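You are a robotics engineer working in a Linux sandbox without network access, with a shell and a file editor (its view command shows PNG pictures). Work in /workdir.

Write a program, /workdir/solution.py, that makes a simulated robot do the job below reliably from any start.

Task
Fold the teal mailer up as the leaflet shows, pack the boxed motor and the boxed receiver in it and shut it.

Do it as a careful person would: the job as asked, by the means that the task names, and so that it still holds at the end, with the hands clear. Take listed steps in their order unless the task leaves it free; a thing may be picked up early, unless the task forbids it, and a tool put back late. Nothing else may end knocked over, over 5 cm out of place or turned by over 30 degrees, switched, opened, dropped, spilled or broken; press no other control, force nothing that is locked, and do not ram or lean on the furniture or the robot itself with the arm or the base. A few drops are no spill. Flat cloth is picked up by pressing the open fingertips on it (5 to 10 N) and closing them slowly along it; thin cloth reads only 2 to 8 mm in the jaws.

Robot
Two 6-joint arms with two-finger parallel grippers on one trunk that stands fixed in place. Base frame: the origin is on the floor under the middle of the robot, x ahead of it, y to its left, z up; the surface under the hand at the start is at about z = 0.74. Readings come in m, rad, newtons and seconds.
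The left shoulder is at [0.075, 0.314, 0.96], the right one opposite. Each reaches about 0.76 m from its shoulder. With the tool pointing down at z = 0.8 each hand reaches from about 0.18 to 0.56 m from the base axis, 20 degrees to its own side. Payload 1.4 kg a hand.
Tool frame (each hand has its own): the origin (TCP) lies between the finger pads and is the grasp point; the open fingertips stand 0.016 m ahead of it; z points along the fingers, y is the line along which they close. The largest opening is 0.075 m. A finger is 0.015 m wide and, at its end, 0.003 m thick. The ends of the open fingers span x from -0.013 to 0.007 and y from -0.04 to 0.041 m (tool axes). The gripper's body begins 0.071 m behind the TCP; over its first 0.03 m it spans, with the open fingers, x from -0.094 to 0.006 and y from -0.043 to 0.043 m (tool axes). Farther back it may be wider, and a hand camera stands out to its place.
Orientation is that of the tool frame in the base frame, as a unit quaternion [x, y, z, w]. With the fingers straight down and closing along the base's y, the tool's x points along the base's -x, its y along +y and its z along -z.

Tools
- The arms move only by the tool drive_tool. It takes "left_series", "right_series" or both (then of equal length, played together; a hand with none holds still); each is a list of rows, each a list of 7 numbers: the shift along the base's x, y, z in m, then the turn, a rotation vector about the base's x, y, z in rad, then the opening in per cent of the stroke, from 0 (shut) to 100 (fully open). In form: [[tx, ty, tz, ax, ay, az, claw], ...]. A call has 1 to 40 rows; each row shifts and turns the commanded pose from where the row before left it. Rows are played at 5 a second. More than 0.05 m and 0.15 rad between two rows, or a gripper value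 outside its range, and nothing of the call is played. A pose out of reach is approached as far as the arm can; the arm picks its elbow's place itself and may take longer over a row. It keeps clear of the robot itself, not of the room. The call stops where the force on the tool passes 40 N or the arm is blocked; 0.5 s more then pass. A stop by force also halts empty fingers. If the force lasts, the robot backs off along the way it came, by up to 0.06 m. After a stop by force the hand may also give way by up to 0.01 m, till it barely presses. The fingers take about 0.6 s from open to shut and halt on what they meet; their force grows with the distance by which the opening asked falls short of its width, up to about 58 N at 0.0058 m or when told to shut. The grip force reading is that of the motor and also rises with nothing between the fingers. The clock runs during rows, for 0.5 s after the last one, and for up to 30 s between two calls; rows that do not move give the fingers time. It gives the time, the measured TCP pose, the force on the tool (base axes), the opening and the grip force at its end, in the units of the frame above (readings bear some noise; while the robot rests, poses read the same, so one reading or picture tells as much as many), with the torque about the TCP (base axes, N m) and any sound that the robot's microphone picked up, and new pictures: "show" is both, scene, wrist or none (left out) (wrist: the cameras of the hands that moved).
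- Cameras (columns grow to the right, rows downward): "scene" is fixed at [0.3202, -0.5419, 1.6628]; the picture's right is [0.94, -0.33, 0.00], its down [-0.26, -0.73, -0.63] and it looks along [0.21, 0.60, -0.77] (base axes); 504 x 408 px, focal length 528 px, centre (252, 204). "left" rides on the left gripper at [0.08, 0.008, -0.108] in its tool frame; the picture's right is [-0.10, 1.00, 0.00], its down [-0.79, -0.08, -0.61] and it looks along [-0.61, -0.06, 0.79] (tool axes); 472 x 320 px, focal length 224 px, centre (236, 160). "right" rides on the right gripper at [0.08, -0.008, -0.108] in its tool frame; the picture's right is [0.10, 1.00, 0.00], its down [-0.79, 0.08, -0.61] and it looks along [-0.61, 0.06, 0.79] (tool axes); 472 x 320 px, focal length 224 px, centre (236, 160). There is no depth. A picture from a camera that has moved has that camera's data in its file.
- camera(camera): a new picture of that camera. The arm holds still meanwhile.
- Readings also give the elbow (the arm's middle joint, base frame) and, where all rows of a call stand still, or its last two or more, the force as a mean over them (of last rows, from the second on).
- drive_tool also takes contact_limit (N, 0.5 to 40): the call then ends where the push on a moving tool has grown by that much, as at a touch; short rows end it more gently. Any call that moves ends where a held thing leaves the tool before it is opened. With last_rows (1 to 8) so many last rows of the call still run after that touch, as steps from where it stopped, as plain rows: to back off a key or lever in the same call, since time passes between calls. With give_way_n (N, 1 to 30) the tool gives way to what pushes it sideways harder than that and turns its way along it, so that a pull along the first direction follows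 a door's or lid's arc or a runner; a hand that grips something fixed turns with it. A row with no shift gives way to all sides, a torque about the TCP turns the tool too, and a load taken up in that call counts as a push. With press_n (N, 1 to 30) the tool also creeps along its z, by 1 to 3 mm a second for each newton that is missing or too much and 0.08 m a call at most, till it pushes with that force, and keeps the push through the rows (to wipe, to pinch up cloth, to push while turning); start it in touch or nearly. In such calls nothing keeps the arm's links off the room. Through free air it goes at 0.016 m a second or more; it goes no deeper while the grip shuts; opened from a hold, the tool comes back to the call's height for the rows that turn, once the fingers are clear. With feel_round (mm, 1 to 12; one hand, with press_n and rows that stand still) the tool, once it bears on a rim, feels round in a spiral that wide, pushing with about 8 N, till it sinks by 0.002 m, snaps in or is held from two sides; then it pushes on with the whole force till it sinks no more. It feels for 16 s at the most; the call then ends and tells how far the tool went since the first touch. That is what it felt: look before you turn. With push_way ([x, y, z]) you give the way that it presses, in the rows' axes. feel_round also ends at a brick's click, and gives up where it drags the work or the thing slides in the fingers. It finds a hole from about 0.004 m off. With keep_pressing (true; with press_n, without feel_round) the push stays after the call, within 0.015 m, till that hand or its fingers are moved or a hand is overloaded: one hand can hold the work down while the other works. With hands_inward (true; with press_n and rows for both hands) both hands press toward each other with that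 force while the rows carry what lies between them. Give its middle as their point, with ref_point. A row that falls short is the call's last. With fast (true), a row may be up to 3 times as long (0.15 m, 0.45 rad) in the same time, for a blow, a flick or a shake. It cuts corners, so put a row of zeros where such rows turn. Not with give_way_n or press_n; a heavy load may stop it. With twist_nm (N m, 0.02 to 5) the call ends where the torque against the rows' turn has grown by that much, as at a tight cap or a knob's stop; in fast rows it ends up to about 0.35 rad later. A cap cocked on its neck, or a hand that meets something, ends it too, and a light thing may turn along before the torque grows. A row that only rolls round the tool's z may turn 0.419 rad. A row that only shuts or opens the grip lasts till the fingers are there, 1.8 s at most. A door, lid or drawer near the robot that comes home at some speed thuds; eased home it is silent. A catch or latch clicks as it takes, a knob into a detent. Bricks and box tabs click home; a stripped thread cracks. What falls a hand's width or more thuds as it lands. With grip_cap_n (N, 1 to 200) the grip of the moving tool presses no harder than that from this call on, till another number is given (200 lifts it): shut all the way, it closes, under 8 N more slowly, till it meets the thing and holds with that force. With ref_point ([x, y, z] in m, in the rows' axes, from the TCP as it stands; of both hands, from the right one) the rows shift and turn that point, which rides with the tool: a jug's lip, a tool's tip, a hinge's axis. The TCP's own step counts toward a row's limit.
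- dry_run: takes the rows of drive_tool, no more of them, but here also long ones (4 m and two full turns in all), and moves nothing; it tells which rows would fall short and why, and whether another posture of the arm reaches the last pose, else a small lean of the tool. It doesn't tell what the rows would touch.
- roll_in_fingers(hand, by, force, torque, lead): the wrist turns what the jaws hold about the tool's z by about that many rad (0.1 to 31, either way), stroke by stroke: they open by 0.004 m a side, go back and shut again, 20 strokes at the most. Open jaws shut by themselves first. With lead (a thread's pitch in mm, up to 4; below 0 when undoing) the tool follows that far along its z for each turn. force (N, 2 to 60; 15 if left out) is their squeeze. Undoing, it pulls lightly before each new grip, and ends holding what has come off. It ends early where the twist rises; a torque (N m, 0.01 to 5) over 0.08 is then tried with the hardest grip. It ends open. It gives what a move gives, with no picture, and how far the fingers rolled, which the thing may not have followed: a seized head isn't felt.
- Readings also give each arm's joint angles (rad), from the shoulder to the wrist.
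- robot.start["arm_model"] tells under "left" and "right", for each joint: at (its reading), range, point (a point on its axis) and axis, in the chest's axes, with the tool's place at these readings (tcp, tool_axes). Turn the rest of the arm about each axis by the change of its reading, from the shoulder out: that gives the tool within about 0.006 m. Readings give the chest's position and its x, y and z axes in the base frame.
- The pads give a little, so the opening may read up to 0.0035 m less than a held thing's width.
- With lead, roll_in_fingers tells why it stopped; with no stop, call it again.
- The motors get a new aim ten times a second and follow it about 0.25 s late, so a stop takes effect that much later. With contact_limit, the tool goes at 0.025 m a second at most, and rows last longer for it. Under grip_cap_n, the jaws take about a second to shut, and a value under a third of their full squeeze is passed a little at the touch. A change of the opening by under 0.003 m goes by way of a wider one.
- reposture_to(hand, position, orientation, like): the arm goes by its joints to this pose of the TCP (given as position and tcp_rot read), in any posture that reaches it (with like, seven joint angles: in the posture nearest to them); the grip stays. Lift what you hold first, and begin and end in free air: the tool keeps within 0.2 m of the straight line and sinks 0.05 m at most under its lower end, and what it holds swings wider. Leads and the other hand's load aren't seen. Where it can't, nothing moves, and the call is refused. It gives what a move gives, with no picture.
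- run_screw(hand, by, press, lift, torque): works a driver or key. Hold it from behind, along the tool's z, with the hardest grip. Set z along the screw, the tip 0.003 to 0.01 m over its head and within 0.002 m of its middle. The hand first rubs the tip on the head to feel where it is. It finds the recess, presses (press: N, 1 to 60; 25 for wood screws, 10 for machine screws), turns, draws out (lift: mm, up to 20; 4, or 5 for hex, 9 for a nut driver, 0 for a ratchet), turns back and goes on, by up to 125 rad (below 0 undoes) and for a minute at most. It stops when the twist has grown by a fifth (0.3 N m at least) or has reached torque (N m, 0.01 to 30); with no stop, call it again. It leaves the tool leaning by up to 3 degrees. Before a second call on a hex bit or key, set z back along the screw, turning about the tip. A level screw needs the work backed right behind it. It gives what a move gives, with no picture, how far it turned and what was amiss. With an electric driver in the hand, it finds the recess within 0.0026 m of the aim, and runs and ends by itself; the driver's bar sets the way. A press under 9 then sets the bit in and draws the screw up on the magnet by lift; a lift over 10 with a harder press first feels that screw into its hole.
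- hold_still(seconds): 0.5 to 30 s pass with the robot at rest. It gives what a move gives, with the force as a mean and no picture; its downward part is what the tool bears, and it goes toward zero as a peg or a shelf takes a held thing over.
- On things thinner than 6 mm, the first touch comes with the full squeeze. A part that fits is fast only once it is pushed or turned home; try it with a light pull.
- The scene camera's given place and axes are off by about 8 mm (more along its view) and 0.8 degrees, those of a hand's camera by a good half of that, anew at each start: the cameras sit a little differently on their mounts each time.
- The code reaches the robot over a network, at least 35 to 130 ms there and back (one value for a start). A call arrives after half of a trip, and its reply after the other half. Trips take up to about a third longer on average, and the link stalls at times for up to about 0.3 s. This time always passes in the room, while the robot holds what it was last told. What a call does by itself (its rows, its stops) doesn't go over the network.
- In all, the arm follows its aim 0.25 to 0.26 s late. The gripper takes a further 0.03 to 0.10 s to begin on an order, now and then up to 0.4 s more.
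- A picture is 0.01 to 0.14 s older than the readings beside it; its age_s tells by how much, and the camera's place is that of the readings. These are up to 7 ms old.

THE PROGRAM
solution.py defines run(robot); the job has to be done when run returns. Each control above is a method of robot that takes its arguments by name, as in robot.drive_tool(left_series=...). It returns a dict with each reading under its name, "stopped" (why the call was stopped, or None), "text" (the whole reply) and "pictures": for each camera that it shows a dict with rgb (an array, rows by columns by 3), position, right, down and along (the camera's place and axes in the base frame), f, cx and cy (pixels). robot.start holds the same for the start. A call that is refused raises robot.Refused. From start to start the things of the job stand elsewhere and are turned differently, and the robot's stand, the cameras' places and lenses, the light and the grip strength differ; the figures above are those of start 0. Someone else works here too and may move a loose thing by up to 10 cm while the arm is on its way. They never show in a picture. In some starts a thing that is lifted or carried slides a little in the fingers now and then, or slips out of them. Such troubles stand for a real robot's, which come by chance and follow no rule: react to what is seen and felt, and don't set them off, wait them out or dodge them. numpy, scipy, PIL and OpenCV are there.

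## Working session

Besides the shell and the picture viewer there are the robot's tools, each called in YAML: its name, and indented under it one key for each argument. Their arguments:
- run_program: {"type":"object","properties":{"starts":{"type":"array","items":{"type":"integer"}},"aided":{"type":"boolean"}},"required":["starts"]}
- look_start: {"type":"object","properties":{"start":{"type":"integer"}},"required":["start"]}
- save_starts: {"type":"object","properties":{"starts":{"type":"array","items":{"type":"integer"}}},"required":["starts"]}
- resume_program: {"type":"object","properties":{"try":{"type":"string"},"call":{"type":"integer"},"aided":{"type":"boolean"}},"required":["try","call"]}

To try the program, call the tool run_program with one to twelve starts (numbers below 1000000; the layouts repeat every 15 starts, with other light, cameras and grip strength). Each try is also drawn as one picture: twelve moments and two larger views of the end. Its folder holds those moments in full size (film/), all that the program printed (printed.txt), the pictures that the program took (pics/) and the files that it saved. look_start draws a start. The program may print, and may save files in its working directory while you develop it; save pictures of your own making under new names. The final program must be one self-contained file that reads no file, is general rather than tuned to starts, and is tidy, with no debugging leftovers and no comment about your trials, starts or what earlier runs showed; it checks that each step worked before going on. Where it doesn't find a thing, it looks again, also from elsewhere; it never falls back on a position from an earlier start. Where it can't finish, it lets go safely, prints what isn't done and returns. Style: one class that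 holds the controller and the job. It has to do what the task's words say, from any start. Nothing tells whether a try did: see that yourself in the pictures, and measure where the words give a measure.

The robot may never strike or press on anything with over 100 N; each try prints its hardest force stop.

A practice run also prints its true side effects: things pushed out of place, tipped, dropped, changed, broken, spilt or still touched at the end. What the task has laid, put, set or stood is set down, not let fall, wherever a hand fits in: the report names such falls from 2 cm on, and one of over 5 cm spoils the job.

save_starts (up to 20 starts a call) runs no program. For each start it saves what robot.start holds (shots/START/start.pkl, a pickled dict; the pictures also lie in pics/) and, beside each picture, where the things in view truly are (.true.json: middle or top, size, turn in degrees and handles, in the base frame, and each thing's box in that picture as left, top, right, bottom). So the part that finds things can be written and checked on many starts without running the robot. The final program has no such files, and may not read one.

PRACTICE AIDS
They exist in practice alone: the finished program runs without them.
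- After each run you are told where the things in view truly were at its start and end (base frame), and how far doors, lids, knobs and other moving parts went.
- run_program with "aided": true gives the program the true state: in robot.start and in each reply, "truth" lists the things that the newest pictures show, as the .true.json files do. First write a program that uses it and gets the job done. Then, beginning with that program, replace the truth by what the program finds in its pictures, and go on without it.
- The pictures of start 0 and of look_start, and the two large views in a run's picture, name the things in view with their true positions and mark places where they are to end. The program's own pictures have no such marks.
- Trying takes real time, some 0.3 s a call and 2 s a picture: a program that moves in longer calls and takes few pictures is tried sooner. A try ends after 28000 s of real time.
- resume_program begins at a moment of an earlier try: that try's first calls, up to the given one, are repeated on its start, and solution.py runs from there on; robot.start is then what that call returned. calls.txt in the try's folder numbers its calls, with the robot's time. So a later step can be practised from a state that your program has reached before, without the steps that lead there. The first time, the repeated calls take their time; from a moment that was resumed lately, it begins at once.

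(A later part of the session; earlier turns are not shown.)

```bash
cd /workdir/src; cat 2_see.py
```

```text
    # ---- The mailer's model ----

    def build_blank(self):
        """A map of the flat blank's panels, and points along their edges."""
        self.panel_map = np.zeros((720, 840), np.uint8)
        points, normals, owners = [], [], []
        for index, (_, _, _, outline) in enumerate(BLANK.values()):
            outline = np.array(outline, float)
            cv2.fillPoly(self.panel_map, [np.int32(((outline + (210, 110)) * 2 - .5) * 8)], index + 1, shift=3)
            for start, end in zip(outline, np.roll(outline, -1, 0)):
                length = np.linalg.norm(end - start)
                count = int(length / 4)
                points += [start + (end - start) * (k + .5) / count for k in range(count)]
                normals += [np.array([end[1] - start[1], start[0] - end[0], 0]) / length] * count
                owners += [index] * count
        self.edge_points, self.edge_normals, self.edge_owners = map(np.array, (points, normals, owners))
        self.edge_is_cut = self.panel_at(self.edge_points + self.edge_normals[:, :2]) == 0
        self.edge_points -= CREASE_INSET * self.edge_normals[:, :2] * ~self.edge_is_cut[:, None]
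        self.rides_on = np.eye(len(PANELS), dtype=bool)
        for index, (parent, *_) in enumerate(BLANK.values()):
            if parent:
                self.rides_on[index] |= self.rides_on[PANELS.index(parent)]

    def panel_at(self, points):
        cells = np.clip((points + (210, 110)) * 2, 0, (839, 719)).astype(int)
        return self.panel_map[cells[..., 1], cells[..., 0]]

    def mailer(self, state=None):
        """The state holds the mailer's x, y and yaw, then the angle of each crease."""
        x, y, yaw = (self.state if state is None else state)[:3]
        return frame(spin(Z * yaw), (x, y, TABLE))

    def angle(self, panel):
        return np.degrees(self.state[2 + PANELS.index(panel)])

    def expect(self, panel, degrees, doubt):
        """Note where a crease should now stand, give or take `doubt` degrees."""
        index = 2 + PANELS.index(panel)
        self.state[index] = np.radians(degrees)
        self.spread[index], self.spread[:, index] = 0, 0
        self.spread[index, index] = np.radians(doubt) ** 2

    def panel_frames(self, state):
        """For each panel: where its flat coordinates lie, its crease's axis and a point on that."""
        frames, axes, pivots = [self.mailer(state)], [Z], [self.mailer(state)[:3, 3]]
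        for (parent, away, crease, _), angle in zip(list(BLANK.values())[1:], state[3:]):
            held_by, axis, pivot = frames[PANELS.index(parent)], cross(away, Z), away * crease + Z * CARD / 2
            frames.append(held_by @ hinge(axis, pivot, angle))
            axes.append(held_by[:3, :3] @ axis)
            pivots.append(carry(held_by, pivot))
        return np.array(frames), np.array(axes), np.array(pivots)

    def depths(self, frames, eye, targets):
        """Where the rays from the eye meet each panel, as a share of the way to their targets."""
        result = np.full((len(frames), len(targets)), np.inf)
        for index, pose in enumerate(frames):
            start, rays = (eye - pose[:3, 3]) @ pose[:3, :3], (targets - eye) @ pose[:3, :3]
            for face in (0, CARD):
                share = (face - start[2]) / np.where(np.abs(rays[:, 2]) < 1e-6, 1e-6, rays[:, 2])
                hit = (share > 0) & (self.panel_at(start[:2] + rays[:, :2] * share[:, None]) == index + 1)
                result[index, hit] = np.minimum(result[index, hit], share[hit])
        return result

    # ---- Pictures ----

    @staticmethod
    def given_camera(picture):
        axes = np.array([picture[key] for key in ('right', 'down', 'along')]).T
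        return frame(Rotation.from_matrix(axes).as_matrix(), np.array(picture['position']) * 1e3)

    def wrist_camera(self, arm, tip, errors):
        return tip @ nudge(arm.mount, errors[22:])

    def take(self, side):
        """A view from a hand's camera, or with side 0 from the scene camera."""
        name = HANDS.get(side, 'scene')
        reply = self.robot.camera(camera=name)
        picture = reply['pictures'][name]
        self.calls += 1  #D
        self.keep_truth(reply)  #D
        view = SimpleNamespace(side=side, rgb=picture['rgb'].astype(np.float32), focal=picture['f'],
                               centre=np.array([picture['cx'], picture['cy']]) - .5)
        if side:
            arm = self.arms[side]
            arm.local = np.zeros(6)
            tip = self.true_pose(arm, arm.joints)
            view.joints, view.pivot = arm.joints, tip[:3, 3]
            view.camera, view.doubt = self.wrist_camera(arm, tip, arm.errors), np.r_[[1.2] * 3, [.004] * 3]
        else:
            given = self.given_camera(picture)
            view.pivot = given[:3, 3]
            view.camera, view.doubt = nudge(given, self.scene_error), np.r_[[1] * 3, [.001] * 3]
        view.twist = np.zeros(6)
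        view.hidden = self.robot_mask(view)
        self.tint_view(view)
        return view

    @staticmethod
    def tint_view(view):
        red, green, blue = np.moveaxis(view.rgb, 2, 0)
        view.tint = green - red
        view.teal = (np.clip((view.tint / (green + red + 10) - .06) / .14, 0, 1)
                     * np.clip((.14 - np.abs((blue - green) / (blue + green + 10) + .01)) / .04, 0, 1))
        view.evidence = (2 * view.teal - 1) * (1 - view.hidden)

    @staticmethod
    def camera_of(view):
        pivot = frame(place=view.pivot)
        return nudge(pivot, view.twist) @ np.linalg.inv(pivot) @ view.camera

    def project(self, view, points):
        local = carry(np.linalg.inv(self.camera_of(view)), points)
        return view.centre + view.focal * local[..., :2] / np.maximum(local[..., 2:], 5)

    def on_level(self, view, pixels, height):
        """The points at a height over the table that these pixels show."""
        camera = self.camera_of(view)
        rays = np.c_[(pixels - view.centre) / view.focal, np.ones(len(pixels))] @ camera[:3, :3].T
        return camera[:3, 3] + rays * ((TABLE + height - camera[2, 3]) / np.minimum(rays[:, 2], -1e-3))[:, None]

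    @staticmethod
    def hand_shape(width):
        """Convex pieces of a hand, by their corners in the tip's frame."""
        def block(*spans):
            return np.stack(np.meshgrid(*spans), -1).reshape(-1, 3)
        pieces = [block((-102, 7), (-47, 47), (-102, -76)), block((-74, -14), (-30, 30), (-215, -100)),
                  block((-100, 7), (-28 - width / 2, 28 + width / 2), (-80, -72))]
        for sign in (1, -1):
            cuts = [block((least, 6), sign * (width / 2 + np.array([0, thick])), [-behind])
                    for behind, least, thick in FINGER]
            pieces += [np.vstack(pair) for pair in zip(cuts, cuts[1:])]
        return pieces + [block((-15, 75), (-13, 13), (-144, -134)), block((72, 106), (-20, 20), (-152, -120))]

    def robot_mask(self, view):
        """The part of a picture that the robot may cover."""
        mask = np.zeros(view.rgb.shape[:2], np.uint8)
        cube = np.stack(np.meshgrid(*[(-1, 1)] * 3), -1).reshape(-1, 3)
        to_camera = np.linalg.inv(view.camera)
        for side, arm in self.arms.items():
            tip = self.true_pose(arm, arm.joints)
            pieces = [carry(tip, piece) for piece in self.hand_shape(arm.width)]
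            if side == view.side:
                pieces = pieces[:-2]
            else:
                points = self.chain(arm, arm.joints)[1]
                pieces += [np.vstack([a + 36 * cube, b + 36 * cube]) for a, b in zip(points, points[1:])]
            for piece in pieces:
                piece = piece[carry(to_camera, piece)[:, 2] > 10]
                if len(piece) > 2:
                    pixels = np.clip(self.project(view, piece), -3000, 3000).astype(np.int32)
                    cv2.fillConvexPoly(mask, cv2.convexHull(pixels), 1)
        return cv2.dilate(mask, np.ones((7, 7), np.uint8))

    @staticmethod
    def sample(image, pixels, outside=0):
        return map_coordinates(image, [pixels[..., 1], pixels[..., 0]], order=1, cval=outside)

    def visible_edges(self, view, state, carrier=0):
        """The edge points that should show in a view as a step from teal to another colour."""
        frames, axes, pivots = self.panel_frames(state)
        eye = self.camera_of(view)[:3, 3]
        poses = frames[self.edge_owners]
        upper = np.einsum('ni,ni->n', eye - poses[:, :3, 3], poses[:, :3, 2]) > CARD / 2
        points = np.einsum('nij,nj->ni', poses[:, :3, :3], np.c_[self.edge_points, CARD * upper]) + poses[:, :3, 3]
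        normals = np.einsum('nij,nj->ni', poses[:, :3, :3], self.edge_normals)
        pixels = self.project(view, points)
        keep = np.flatnonzero((self.sample(view.hidden, pixels, 1) == 0) & self.rides_on[self.edge_owners, carrier])
        points, normals, pixels, faces = points[keep], normals[keep], pixels[keep], poses[keep, :3, 2]
        along = self.project(view, points + cross(faces, normals)) - pixels
        across = along[:, ::-1] * (1, -1) / np.maximum(np.linalg.norm(along, axis=1), 1e-6)[:, None]
        zoom = np.einsum('ni,ni->n', self.project(view, points + normals) - pixels, across)
        across *= np.sign(zoom)[:, None]
        back = points + faces * np.where(upper[keep], -CARD, CARD)[:, None]
        rim = np.einsum('ni,ni->n', self.project(view, back) - pixels, across)
        distance = np.linalg.norm(points - eye, axis=1)
        camera = self.camera_of(view)
        outward = across @ camera[:3, :2].T * (distance / view.focal)[:, None]
        inside, outside = np.split(self.depths(frames, eye, np.vstack(
            [points - 1.5 * outward, points + (2 + np.maximum(rim, 0))[:, None] * outward])), 2, axis=1)
        owners = self.edge_owners[keep]
        own = inside[owners, np.arange(len(keep))]
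        cut = self.edge_is_cut[keep]
        usable = (np.isfinite(own) & (inside.min(0) > own - 1 / distance) & (np.abs(zoom) > .1)
                  & np.where(cut, (rim > 1.2) & (outside.min(0) > 1) | np.isinf(outside.min(0)),
                             (rim < 0) & np.isinf(outside.min(0))))
        return SimpleNamespace(points=points[usable], pixels=pixels[usable], across=across[usable],
                               owners=owners[usable], axes=axes, pivots=pivots)

    def find_steps(self, view, edges, reach):
        """For each edge point, how far off the nearest clear step lies and how clear it is."""
        span = int(min(30, 2.5 * reach.max() + 2))
        offsets = np.arange(-span - 2, span + 2.1, .5)
        line = edges.pixels[:, None] + edges.across[:, None] * offsets[:, None]
        teal, tint = self.sample(view.teal, line, np.nan), self.sample(view.tint, line)
        teal[self.sample(view.hidden, line) > 0] = np.nan
        step = np.nan_to_num(np.minimum(teal[:, :-8], teal[:, 1:-7] + .3) - np.minimum(teal[:, 6:-2], teal[:, 8:]))
        step *= np.clip((tint[:, 3:-5] - tint[:, 5:-3]) / (.25 * np.abs(tint[:, :-8]) + 3), 0, 2) / 4 + .5
        rows = np.arange(len(step))
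        best = np.argmax(step * np.exp(-.5 * (offsets[4:-4] / (1.5 * reach[:, None] + 1.5)) ** 2), axis=1)
        window = np.minimum.accumulate(tint[rows[:, None], best[:, None] + np.arange(9)][:, 1:], axis=1)
        share = (window - window[:, -1:]) / (window[:, :1] - window[:, -1:] + 1e-3)
        return offsets[best] + .25 + share.sum(1) / 2, np.clip((step[rows, best] - .2) / .4, 0, 1)

    def edge_slopes(self, view, edges):
        """How each edge point moves across its edge with the state and with the camera."""
        camera = self.camera_of(view)
        local = carry(np.linalg.inv(camera), edges.points)
        pull = np.c_[edges.across, -np.einsum('ni,ni->n', edges.across, local[:, :2]) / local[:, 2]]
        pull = pull * (view.focal / local[:, 2:]) @ camera[:3, :3].T
        swing = cross(edges.axes, edges.points[:, None] - edges.pivots)
        by_state = np.c_[pull[:, :2], np.einsum('nki,ni->nk', swing, pull) * self.rides_on[edges.owners]]
        return by_state, -np.c_[pull, cross(edges.points - view.pivot, pull)]

    def fit(self, views, state, spread, widths=(12, 8, 5, 3, 2, 1.2, .8, .8)):
        """Fit the model's edges to the views. Gives the state, its spread and the share of edges found."""
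        size = len(state)
        prior = np.diag(np.r_[np.zeros(size), np.concatenate([view.doubt ** 2 for view in views])])
        prior[:size, :size] = spread
        mean = np.r_[state, np.zeros(6 * len(views))]
        guess = np.r_[state, np.concatenate([view.twist for view in views])]
        for width in widths:
            matrix = np.linalg.inv(prior)
            vector = matrix @ (mean - guess)
            found, sought = np.zeros((2, len(PANELS)))
            for number, view in enumerate(views):
                edges = view.edges = self.visible_edges(view, guess[:size])
                if not len(edges.points):
                    continue
                slopes = np.zeros((len(edges.points), len(guess)))
                slopes[:, :size], slopes[:, size + 6 * number:][:, :6] = self.edge_slopes(view, edges)
                reach = np.clip(np.sqrt(np.einsum('ni,ij,nj->n', slopes, prior, slopes)), .8, width)
                misses, clear = self.find_steps(view, edges, reach)
                weights = clear / (1 + (misses / reach) ** 2) ** 2 / (reach + .4) ** 2
                matrix += slopes.T @ (slopes * weights[:, None])
                vector += slopes.T @ (weights * misses)
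                view.hits = (clear > .3) & (np.abs(misses) < 1.5)
                found += np.bincount(edges.owners, view.hits, len(PANELS))
                sought += np.bincount(edges.owners, minlength=len(PANELS))
            guess = guess + np.linalg.solve(matrix, vector)
            for view, twist in zip(views, guess[size:].reshape(-1, 6)):
                view.twist = twist
        return SimpleNamespace(state=guess[:size], spread=np.linalg.inv(matrix)[:size, :size], found=found,
                               sought=sought, share=found.sum() / max(sought.sum(), 30),
                               certainty=matrix[size:, size:], twists=[view.twist for view in views])

    def silhouette(self, view, state):
        mask = np.zeros(view.teal.shape, np.uint8)
        to_camera = np.linalg.inv(self.camera_of(view))
        for pose, (*_, outline) in zip(self.panel_frames(state)[0], BLANK.values()):
            points = carry(pose, np.c_[outline, np.full(len(outline), CARD / 2)])
            points = points[carry(to_camera, points)[:, 2] > 10]
            if len(points) > 2:
                cv2.fillPoly(mask, [np.int32(np.clip(self.project(view, points), -3000, 3000) * 8)], 1, shift=3)
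        return mask

    def from_above(self, view, image, middle, half, cell, height=CARD):
        """An image redrawn as a map of the table about `middle`, rows along x and columns along y."""
        ticks = np.arange(-half, half + 1, cell)
        grid = np.stack(np.meshgrid(middle[0] + ticks, middle[1] + ticks, [TABLE + height], indexing='ij'), -1)
        pixels = self.project(view, grid[:, :, 0]).astype(np.float32)
        return cv2.remap(image.astype(np.float32), pixels[..., 0], pixels[..., 1], cv2.INTER_LINEAR)

    def search(self, views, state, half, yaws):
        """The state with the place and yaw at which the flat blank best covers the teal in the views."""
        cell, size = 4, 252
        evidence = sum(self.from_above(view, view.evidence, state, half + size, cell) for view in views)
        ticks = np.arange(-size, size + 1, cell)
        grid = np.stack(np.meshgrid(ticks, ticks, indexing='ij'), -1)
        best = (-np.inf, state)
        for yaw in state[2] + np.radians(yaws):
            shape = np.float32(self.panel_at(grid @ spin(Z * yaw)[:2, :2]) > 0)
            score = cv2.matchTemplate(evidence, shape, cv2.TM_CCORR)
            place = state[:2] + np.array(np.unravel_index(np.argmax(score), score.shape)) * cell - half
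            best = max(best, (score.max(), np.r_[place, yaw, state[3:]]), key=lambda pair: pair[0])
        return best[1]

    def cover(self, views, state):
        """How well the mailer in this state covers the teal in the views, and nothing else."""
        return sum(cv2.sumElems(view.evidence * self.silhouette(view, state))[0] for view in views) / 80

    def support(self, views, state, carrier=0):
        """The same, together with how many edges of a panel and of those it carries show where they should."""
        total = self.cover(views, state)
        for view in views:
            edges = self.visible_edges(view, state, carrier)
            if len(edges.points):
                misses, clear = self.find_steps(view, edges, np.full(len(edges.points), 2))
                total += np.sum(clear * np.exp(-(misses / 3) ** 2) - .3)
        return total

    def slide_onto_teal(self, views, state):
        """The state shifted and turned for as long as that covers more teal."""
        steps = [np.r_[step, np.zeros(len(state) - 3)] / np.r_[1, 1, 130, np.ones(len(state) - 3)]
                 for step in np.ndindex(3, 3, 3) for step in [np.subtract(step, 1)] if np.abs(step).sum() < 3]
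        for size in (45, 45, 22, 22, 11, 11, 5, 5):
            state = max((state + size * step for step in steps), key=partial(self.cover, views))
        return state

    def locate(self, views, state, spread):
        """Fit the model; try other angles for creases in doubt, and other places if it fits badly."""
        def better(start, loosened=(), doubts=()):
            loose = (best.prior[1] if best else spread).copy()
            for index, doubt in zip(loosened, doubts):
                loose[index], loose[:, index], loose[index, index] = 0, 0, doubt ** 2
            fit = self.fit(views, start, loose)
            fit.score, fit.prior = self.support(views, fit.state), (start, loose)
            fit = best if best and best.score > fit.score - 2 else fit
            for view, twist in zip(views, fit.twists):
                view.twist = twist
            return fit

        best = None
        best = better(state)
        for thorough in (False, True):
            if best.share < .62:
                place = self.slide_onto_teal(views, best.state)[:3]
                best = better(np.r_[place, best.prior[0][3:]], (0, 1, 2), (10, 10, .08))
            for carrier in range(1, len(PANELS)):
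                index, missing = 2 + carrier, (best.sought - best.found)[self.rides_on[:, carrier]].sum()
                if spread[index, index] > .08 ** 2 or thorough and missing > .2 * best.sought.sum():
                    angles = state[index] + np.radians(np.r_[-150:-30:6, -30:30:3, 30:151:6])
                    angles = angles[(angles > -.8) & (angles < 2.8)]
                    trials = np.tile(best.state, (len(angles), 1))
                    trials[:, index] = angles
                    angle = max(trials, key=lambda trial: self.support(views, trial, carrier)
                                - min(15 * abs(trial[index] - state[index]), 14))[index]
                    if abs(angle - best.state[index]) > .04:
                        start = np.r_[best.state[:3], best.prior[0][3:]]
                        start[index] = angle
                        best = better(start, [index], [.1])
            if best.share > .55:
                break
        return best

    def look(self, *sides, shift=4):
        """Update the mailer's model from these cameras; it may have slid by `shift` mm. Tells whether they showed it."""
        since = self.calls  #D
        views = [self.take(side) for side in sides]
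        spread = self.spread + np.diag(np.r_[shift, shift, shift / 150, [.01] * (len(PANELS) - 1)] ** 2)
        true = self.true_angles(since)  #D
        self.save_look(views, spread, true)  #D
        fit = self.locate(views, self.state, spread)
        self.report(views, fit, true)  #D
        if fit.share > .55:
            self.state, self.spread = fit.state, fit.spread
            for view in views:
                if view.side:
                    self.arms[view.side].local = view.twist
        for arm in self.arms.values():
            arm.goal = self.true_pose(arm, arm.wanted)
        self.require(fit.share > .4 or fit.sought.sum() < 100, 'the mailer is not as it should be')
        return fit.share > .55
```

```bash
cd /workdir/src; cat 3_cal.py 4_boxes.py; cat mk.py ed.py; cat ../dev/o.sh
```

```text
    # ---- Learning the arms' and cameras' errors from the flat blank ----

    def sight(self, view, rough):
        """Place a hand's camera against the flat blank, for the calibration."""
        view.doubt = np.r_[[15] * 3, [.05] * 3] if rough else np.r_[[5] * 3, [.02] * 3]
        still = np.eye(len(self.state)) * 1e-10
        state = self.search([view], self.state, 60, range(-9, 10, 3)) if rough else self.state
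        fit = self.fit([view], state, still, widths=(16, 12, 8, 8, 5, 5, 3, 2, 1.2, .8, .8))
        if fit.share < .85: self.log('sight', view.side, fit.share, fit.sought.sum(), view.twist[:3], view.twist[3:] * 1e3)  #D
        if fit.share > .75 and fit.found.sum() > 70:
            noise = np.linalg.inv(fit.certainty) + np.diag(np.r_[[.7] * 3, [.0025] * 3] ** 2)
            self.sightings[-1].append((view.side, view.joints, np.linalg.cholesky(np.linalg.inv(noise)).T,
                                       np.linalg.inv(self.mailer(state)) @ self.camera_of(view)))

    def tip_corners(self, width):
        return np.array([(TIP_CORNER + Y * width / 2) * (1, sign, 1) for sign in (1, -1)])

    def find_fingertips(self, side, views):
        """The pixels of both open fingertips, in what the views of a hand have in common."""
        arm, view = self.arms[side], views[0]
        colours = np.array([each.rgb[..., ::2] - each.rgb[..., 1:2] for each in views])
        colourful = np.sort(np.linalg.norm(colours, axis=3), axis=0)[-(len(views) + 1) // 2:].mean(0)
        local = carry(np.linalg.inv(arm.mount), self.tip_corners(arm.width))
        found, guesses = [], view.centre + view.focal * local[:, :2] / local[:, 2:]
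        for guess in guesses:
            corner = np.int32(guess) - (30, 30)
            patch = cv2.resize(colourful[corner[1]:, corner[0]:][:70, :60], None, fx=4, fy=4)
            grey = np.uint8(patch < (np.percentile(patch, 3) + np.percentile(patch, 60)) / 2)
            _, labels, stats, _ = cv2.connectedComponentsWithStats(cv2.morphologyEx(grey, cv2.MORPH_OPEN, np.ones((3, 3))))
            if len(stats) < 2:
                return None
            rows, columns = np.nonzero(labels == 1 + np.argmax(stats[1:, cv2.CC_STAT_AREA]))
            found.append(corner + np.array([columns[rows < rows.min() + 8].mean() + .5, rows.min()]) / 4 - .5)
        found = np.array(found)
        self.log('tips', side, found.ravel(), np.diff(found - guesses, axis=0))  #D
        if (np.abs(np.diff(found - guesses, axis=0)) > (10, 4)).any():
            return None
        return (found - view.centre) / view.focal, arm.width

    def solve_errors(self):
        """The arms' errors, and the blank's places, that explain all sightings best. Gives the worst misfit."""
        def sighting(side, joints, weight, camera, values):
            arm, errors = self.arms[side], values[:count]
            seen = self.mailer(values[count:]) @ camera @ np.linalg.inv(self.wrist_camera(arm, np.eye(4), errors))
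            return weight @ twist_between(self.true_pose(arm, joints, errors), seen)

        def fingertips(side, rays, width, errors):
            camera = self.wrist_camera(self.arms[side], np.eye(4), errors)
            local = carry(np.linalg.inv(camera), self.tip_corners(width))
            return (local[:, :2] / local[:, 2:] - rays).ravel() / .0015

        count = len(ERROR_SPREAD)
        own = {RIGHT: np.arange(count), LEFT: count + np.arange(count)}
        terms = [(partial(fingertips, side, *seen), own[side]) for side, seen in self.fingertips.items() if seen]
        for place, sightings in enumerate(self.sightings):
            terms += [(partial(sighting, *seen), np.r_[own[seen[0]], 2 * count + 3 * place + np.arange(3)])
                      for seen in sightings]
        values = np.concatenate([self.arms[RIGHT].errors, self.arms[LEFT].errors] + self.blank_places)
        mean = np.r_[np.zeros(2 * count), values[2 * count:]]
        spread = np.r_[ERROR_SPREAD, ERROR_SPREAD, [30, 30, .1] * len(self.sightings)]
        for tolerance in (1e3, 30, 6, 6):
            matrix, vector = np.eye(len(values)), (mean - values) / spread
            worst = 0
            for term, used in terms:
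                misfit = term(values[used])
                slopes = np.array([term(values[used] + step) - misfit for step in np.diag(spread[used] * 1e-3)]) * 1e3
                weight = 1 / (1 + misfit @ misfit / tolerance ** 2)
                matrix[np.ix_(used, used)] += weight * slopes @ slopes.T
                vector[used] -= weight * slopes @ misfit
                worst = max(worst, np.linalg.norm(misfit))
            values = values + spread * np.linalg.solve(matrix, vector)
        for side, arm in self.arms.items():
            arm.errors = values[own[side]]
            arm.goal = self.true_pose(arm, arm.wanted)
        self.blank_places = list(values[2 * count:].reshape(-1, 3))
        self.state[:3] = self.blank_places[-1]
        self.log('solved', worst, np.sqrt(np.mean((values / spread)[:2 * count] ** 2)), self.state[:2], np.degrees(self.state[2]))  #D
        return worst

    def square_frame(self, place):
        """A frame on the table that lies as the mailer's does when its lid is farthest from the robot."""
        return self.mailer(np.r_[place[:2], -np.pi / 2])

    def reachable(self, side, point):
        try:
            return .5 < self.joints_for(self.arms[side], point.pose, USUAL_POSTURE)[2] < 2.65
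        except Failed:
            return False

    def gather_sightings(self, viewpoints):
        origin = self.square_frame(carry(self.mailer(), BLANK_MIDDLE))
        self.sightings.append([])
        self.blank_places.append(self.state[:3].copy())
        views = {side: [] for side in HANDS}
        for number, (place, angles) in enumerate(viewpoints):
            points = {side: self.at(side, place, attitude(*angles), STROKE, origin=origin) for side in HANDS}
            points = {side: [point] for side, point in points.items() if self.reachable(side, point)}
            self.travel(points)
            for side in points:
                views[side].append(self.take(side))
                self.sight(views[side][-1], rough=len(views[side]) < 3)
            if number < 2:
                self.solve_errors()
        for side in HANDS:
            if len(views[side]) > 2 and not self.fingertips.get(side):
                self.fingertips[side] = self.find_fingertips(side, views[side])

    def calibrate(self, viewpoints):
        """Look at the flat blank from several places and learn where hands and cameras truly are."""
        errors, fingertips = [arm.errors for arm in self.arms.values()], dict(self.fingertips)
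        for tolerance in (5, 5, 8):
            self.gather_sightings(viewpoints)
            if self.solve_errors() < tolerance and all(sum(seen[0] == side for seen in self.sightings[-1]) > 1 for side in HANDS):
                break
            del self.sightings[-1], self.blank_places[-1]
            self.arms[RIGHT].errors, self.arms[LEFT].errors = errors
            self.fingertips = dict(fingertips)
            self.find_blank()
        else:
            raise Failed('the hand cameras do not agree on where the blank is')
        view = self.take(0)
        view.doubt = np.r_[[12] * 3, [.015] * 3]
        if self.fit([view], self.state, np.eye(len(self.state)) * 1e-10).share > .6:
            self.scene_error = self.scene_error + view.twist


    # ---- Finding the boxes ----

    @staticmethod
    def box_colour(view, name):
        """An image that rises by about 1 from the surroundings to the box."""
        red, green, blue = np.moveaxis(view.rgb, 2, 0)
        if name == 'motor':
            orange = np.log((red + 15) ** 2 / (green + 15) / (blue + 15))
            return np.clip(2 * orange - 1.3, 0, 3) * np.clip((green - blue) / (green + blue + 20) / .05 + .5, 0, 1)
        return np.log(np.minimum(red, blue) + 20) / .25

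    def box_scores(self, view, name, colour, places, slack):
        """How well a box at each x, y and yaw matches a view: 1 if its outline and its top show clearly."""
        half = np.array(BOXES[name]) / 2
        normals = np.repeat([X, Y, -X, -Y], 7, 0)
        rim = (normals + cross(Z, normals) * np.tile(np.linspace(-.85, .85, 7), 4)[:, None]) * half
        top = np.array([(x, y, 0) for x in np.linspace(-.6, .6, 7) for y in np.linspace(-.5, .5, 5)]) * half
        axes = Rotation.from_rotvec(places[:, 2:] * Z).as_matrix().transpose(0, 2, 1)
        middles = np.c_[places[:, :2], np.full(len(places), TABLE + 2 * half[2])][:, None]
        rim, normals, top = rim @ axes + middles, normals @ axes, top @ axes + middles
        sight = rim - self.camera_of(view)[:3, 3]
        if name == 'motor':
            rim[..., 2] -= 2 * half[2] * (np.sum(sight * normals, 2) < 0)
        step = normals * (slack + 1.2 * np.linalg.norm(sight, axis=2, keepdims=True) / view.focal)
        inner, outer, top = (self.sample(colour, self.project(view, points), np.nan) for points in (rim - step, rim + step, top))
        sides = np.nan_to_num(np.clip(inner - outer, -1, 1)).reshape(-1, 4, 7).mean(2)
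        if name == 'motor':
            top = top - np.median(np.nan_to_num(outer), 1)[:, None]
        else:
            top = 2 * (np.median(np.nan_to_num(inner), 1)[:, None] - top)
        top = np.clip(1.6 * np.nan_to_num(np.clip(top, -1, 1)).mean(1), 0, 1)
        return .5 * sides.mean(1) + .25 * np.sort(sides, 1)[:, :2].mean(1) + .25 * top

    def spot_box(self, view, name, middle, half):
        """The likeliest places of a box within `half` mm of a point, best first, with their scores."""
        colour, cell = self.box_colour(view, name), 4
        plan = np.uint8(self.from_above(view, 10 * colour, middle, half + 40, cell, BOXES[name][2]))
        seen = self.from_above(view, 1 - view.hidden, middle, half + 40, cell, BOXES[name][2])
        odd = np.float32(plan) - cv2.medianBlur(plan, 25)
        odd = cv2.GaussianBlur(np.minimum(np.maximum(odd, -odd / 3), 15) * seen, (0, 0), 3.5)[10:-10, 10:-10]
        peaks = np.argwhere((odd == cv2.dilate(odd, np.ones((9, 9)))) & (odd > 2))
        colour[view.hidden > 0] = np.nan
        found = []
        for peak in sorted(peaks, key=lambda peak: -odd[tuple(peak)])[:40]:
            place = np.r_[middle[:2] + peak * cell - half, 0]
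            for step, turns in ((5, range(0, 180, 15)), (1.5, range(-9, 10, 3)), (.5, range(-3, 4))):
                trials = place + np.stack(np.meshgrid(*[step * np.arange(-3, 4)] * 2, np.radians(turns)), -1).reshape(-1, 3)
                scores = self.box_scores(view, name, colour, trials, .8 + step / 2)
                place = trials[scores > scores.max() - .01].mean(0) if step < 1 else trials[np.argmax(scores)]
                if scores.max() < .2:
                    break
            found.append((scores.max(), place))
        return sorted(found, key=lambda pair: -pair[0])

    def note_box(self, name, views, middle, half, least, bonus=0):
        """Keep the best place at which the views show a box, if clearly enough; the expected place has a bonus."""
        found = [(score + bonus * (np.linalg.norm(place[:2] - middle[:2]) < 12), place)
                 for view in views for score, place in self.spot_box(view, name, middle, half)]
        score, place = max(found, key=lambda pair: pair[0], default=(0, None))
        self.log_box(name, views, score, place)  #D
        if score > least:
            self.boxes[name] = place
        return score > least

    def survey(self, number):
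        """Views of the whole mat from one of the lookouts."""
        place, angles = LOOKOUTS[number % len(LOOKOUTS)]
        origin = self.square_frame((0, 0))
        self.travel({side: [self.at(side, place, attitude(*angles), STROKE, origin=origin)] for side in HANDS})
        return [self.take(side) for side in (0, RIGHT, LEFT)]

    def find_box(self, name, views=None):
        """Look for a box all over the mat."""
        for number in range(2 * len(LOOKOUTS)):
            views = views or self.survey(number)
            if self.note_box(name, views, np.array([470, 0]), 520, .75 if number < len(LOOKOUTS) else .55):
                return
            views = None
        raise Failed(f'the {name} is nowhere to be seen')

    # ---- Handling the boxes ----

    def box_grip(self, grip, place, rise=0, opening=0, down=0, back=0):
        """A waypoint with the fingertips about a box, or above it."""
        origin = self.mailer(np.r_[place[:2], place[2] + grip.quarter * np.pi / 2])
        return self.at(grip.side, (back + 4 * np.sin(np.radians(grip.skew)), 0, GRIP_HEIGHT + rise), attitude(0, 0, 90, grip.skew),
                       opening, -down * Z, origin)

    def strain(self, grip, place):
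        """How awkward a grip is for its arm; infinite if it is out of reach or touches the mailer."""
        arm = self.arms[grip.side]
        try:
            joints = np.array([self.joints_for(arm, self.box_grip(grip, place, rise).pose, USUAL_POSTURE) for rise in (0, 90)])
        except Failed:
            return np.inf
        hand = carry(self.box_grip(grip, place).pose, np.vstack(self.hand_shape(STROKE)))
        local = carry(np.linalg.inv(self.mailer()), hand)
        crowded = self.angle('back') > 30 and (np.abs(local[:, :2] - (0, 25)) < (92, 88)).all(1).any()
        if crowded or (joints < EASY_JOINTS[0]).any() or (joints > EASY_JOINTS[1]).any():
            return np.inf
        return np.sum((2 * (joints[0] - EASY_JOINTS.mean(0)) / np.ptp(EASY_JOINTS, axis=0)) ** 2)

    def box_grips(self, name, place, for_packing=False):
        """The ways to take hold of a box, easiest first."""
        side = RIGHT if place[1] < 0 else LEFT
        quarters = (0, 2) if for_packing and name == 'receiver' else range(4)
        grips = [SimpleNamespace(side=side, quarter=quarter, skew=skew) for quarter in quarters
                 for skew in ((-10, -20, -30) if for_packing else (0, -10, -20, -30, -40))]
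        for grip in grips:
            grip.width = BOXES[name][1 - grip.quarter % 2]
            grip.cost = self.strain(grip, place) + abs(grip.skew + 10) / 40 + grip.width / 20
        return sorted((grip for grip in grips if grip.cost < np.inf), key=lambda grip: grip.cost)

    def approach_box(self, name):
        """Bring the nearer hand over a box, searching for the box anew if it is gone."""
        for number in range(4):
            place = self.boxes[name]
            grips = self.box_grips(name, place)
            self.require(grips, f'the {name} is out of reach')
            grip = grips[number * len(grips) // 4]
            self.travel({grip.side: [self.box_grip(grip, place, 110, STROKE, back=5 - grip.skew)]})
            if self.note_box(name, [self.take(grip.side)], place, 120, .65, .25):
                return
            self.find_box(name)
        raise Failed(f'the {name} is not where it was seen')

    def pick_box(self, name, grip):
        """Lift a box off the table. Tells whether the hand holds it."""
        side, seen = grip.side, self.boxes[name]
        self.move({side: [self.box_grip(grip, seen, rise, STROKE) for rise in (90, 50)]})
        if not self.note_box(name, [self.take(side)], seen, 40, .6, .3):
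            return False
        place = self.boxes[name]
        place[2] = seen[2] + wrap(place[2] - seen[2], np.pi / 2 if name == 'motor' else np.pi)
        if np.linalg.norm((place - seen) * (1, 1, 60)) > 22:
            return False
        self.move({side: [self.box_grip(grip, place, rise, STROKE) for rise in (25, 0)]}, 8)
        if self.tip(side)[2] < GRIP_HEIGHT + 6:
            self.move({side: [self.box_grip(grip, place)] * 7}, grip_cap_n=BOX_SQUEEZE)
        if self.holds(grip):
            self.move({side: [self.box_grip(grip, place, 30)]}, 8)
        if not self.holds(grip):
            self.withdraw(side)
            return False
        return True

    def holds(self, grip):
        return abs(self.arms[grip.side].width - grip.width + 1) < 5

    def withdraw(self, side, opening=STROKE):
        """Open the fingers and lift them straight up."""
        self.move({side: [self.here(side, opening=opening)] * 4}, grip_cap_n=200)
        self.move({side: [self.here(side, 25 * Z)]}, 8)
        self.move({side: [self.here(side, 80 * Z)]})

    def set_box(self, grip, place, level=0):
        """Lower a held box until it rests, and let go. Tells whether it was held until then."""
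        for rise, down, pace in ((12, 0, 10), (0, 3, 3)):
            if self.holds(grip):
                self.move({grip.side: [self.box_grip(grip, place, level + rise), self.box_grip(grip, place, level + rise, down=down)]}, pace)
        held = self.holds(grip)
        self.withdraw(grip.side, grip.width + 5 if held else 0)
        return held

    def parking(self, name):
        """A grip on a box, and a place out of the way from which it can be packed."""
        place = self.boxes[name]
        grips = self.box_grips(name, place)
        outward = 1 if place[1] > 0 else -1
        spots = np.array([(x, outward * y) for x in range(440, 640, 10) for y in range(170, 400, 10)], float)
        costs = (np.linalg.norm(spots - (self.target[0] + 100, outward * 290), axis=1)
                 - 12 * self.merit(name, spots) + 12 * np.maximum(38 - self.room(spots), 0))
        for spot in spots[np.argsort(costs)[:20]]:
            for yaw in sorted(range(0, 360, 15), key=lambda yaw: abs(wrap(yaw + 15 * outward, 180))):
                goal = np.r_[spot, np.radians(yaw)]
                for grip in grips:
                    if (abs(wrap(goal[2] - place[2], 2 * np.pi)) < 2 and self.strain(grip, goal) < np.inf
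                            and self.box_grips(name, goal, for_packing=True)):
                        return grip, goal
        raise Failed(f'there is no place to put the {name} aside')

    def park_box(self, name):
        grip, goal = self.parking(name)
        self.log('park', name, vars(grip), self.boxes[name], goal)  #D
        if self.pick_box(name, grip):
            self.move({grip.side: [self.box_grip(grip, goal, 30)]}, 20)
            if self.set_box(grip, goal):
                self.boxes[name] = goal

    def clear_mat(self):
        """Put aside the boxes that lie in the way of the blank or of the hands."""
        for name in BOXES:
            enough = -6
            for _ in range(7):
                self.approach_box(name)
                if self.merit(name, self.boxes[name][None, :2])[0] > enough:
                    break
                self.park_box(name)
                enough = min(enough, self.merit(name, self.parking(name)[1][None, :2])[0] - 20)
            else:
                raise Failed(f'the {name} could not be put aside')

    def pack_box(self, name, slot):
        """Set a box down in the mailer's right or left half."""
        for _ in range(7):
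            self.approach_box(name)
            grips = self.box_grips(name, self.boxes[name], for_packing=True)
            if not grips:
                self.park_box(name)
                continue
            grip, side = grips[0], grips[0].side
            self.log('pack', name, vars(grip))  #D
            if not self.pick_box(name, grip):
                continue
            grip.quarter = 0

            def inside(x):
                return np.r_[carry(self.mailer(), (x, 1, 0))[:2], self.state[2]]

            self.move({side: [self.box_grip(grip, inside(side * 190), 85)]}, 20)
            if self.holds(grip):
                self.look(-side)
                self.move({side: [self.box_grip(grip, inside(slot * 34), 85)]}, 20)
            self.set_box(grip, inside(slot * 34), CARD)
            self.move({side: [self.at(side, (side * slot * 34 - 25, 0, 115), attitude(0, 0, 90), STROKE)]})
            packed = self.note_box(name, [self.take(side)], inside(slot * 34), 40, .55)
            self.stand_by(side)
            if packed:
                return
            self.find_box(name)
        raise Failed(f'the {name} is not in the mailer')
#!/usr/bin/env python3
"""mk.py final | mk.py [exp.py] [RUN mark]"""
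import sys,glob,base64,zlib,os,pickle
os.chdir('/workdir/src');a=sys.argv[1:]
parts=sorted(glob.glob('[0-8]*_*.py'));body=''.join(open(p).read() for p in parts)
if a==['final']:
    s=''.join(l for l in (body+open('9_tail.py').read()).splitlines(True) if not l.rstrip().endswith('#D'))
else:
    s=body+open('dev.py').read()
    if a and a[0].endswith('.py'): s+='\n'+open('x/lib.py').read()+open('x/'+a.pop(0)).read()
    else: s+='\ndef exp(job): job.run()\n'
    if a:
        d=glob.glob(f'/workdir/runs/{a[0]}*')[0];raw=open(f'{d}/mark_{a[1]}.pkl','rb').read()
        s+=f'''
def run(robot):
    import pickle,zlib,base64
    job=MailerJob.__new__(MailerJob);vars(job).update(pickle.loads(zlib.decompress(base64.b64decode({base64.b64encode(zlib.compress(raw))!r}))))
    job.robot,job.reading=robot,robot.start;job.build_blank()
    for arm in job.arms.values(): job.read_arm(arm)
    exp(job)
'''
        print('resume',d[9:],pickle.loads(raw)['calls'])
    else: s+='\ndef run(robot):\n    exp(MailerJob(robot))\n'
compile(s,'solution.py','exec')
open(os.environ.get('OUT','/workdir/solution.py'),'w').write(s)
import re
def sub(path,old,new):
    s=open(path).read();assert s.count(old)==1,(path,old,s.count(old));open(path,'w').write(s.replace(old,new))
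def fn(path,name,new):
    "replace a def (method or function) by name"
    s=open(path).read()
    m=re.search(r'^( *)(@staticmethod\n *)?def '+name+r'\(',s,re.M);assert m,name
    ind=m.group(1);e=re.compile(r'\n\n+(?= {0,%d}\S)'%len(ind)).search(s,m.end())
    end=e.start()+1 if e else len(s.rstrip('\n'))+1
    open(path,'w').write(s[:m.start()]+new.strip('\n')+'\n'+s[end:] if new.strip() else s[:m.start()]+s[end:].lstrip('\n'))
#!/bin/bash
# overview of a multi-start run: o.sh RUN [grep pattern] [tail lines]
for d in /workdir/runs/$1*; do echo "== $(basename $d)"; sed 's/  */ /g; s/\[ /[/g; s/ \]/]/g' $d/log.txt | grep -E "${2:-.}" | tail -${3:-400} | cut -c1-${W:-190}; done
```

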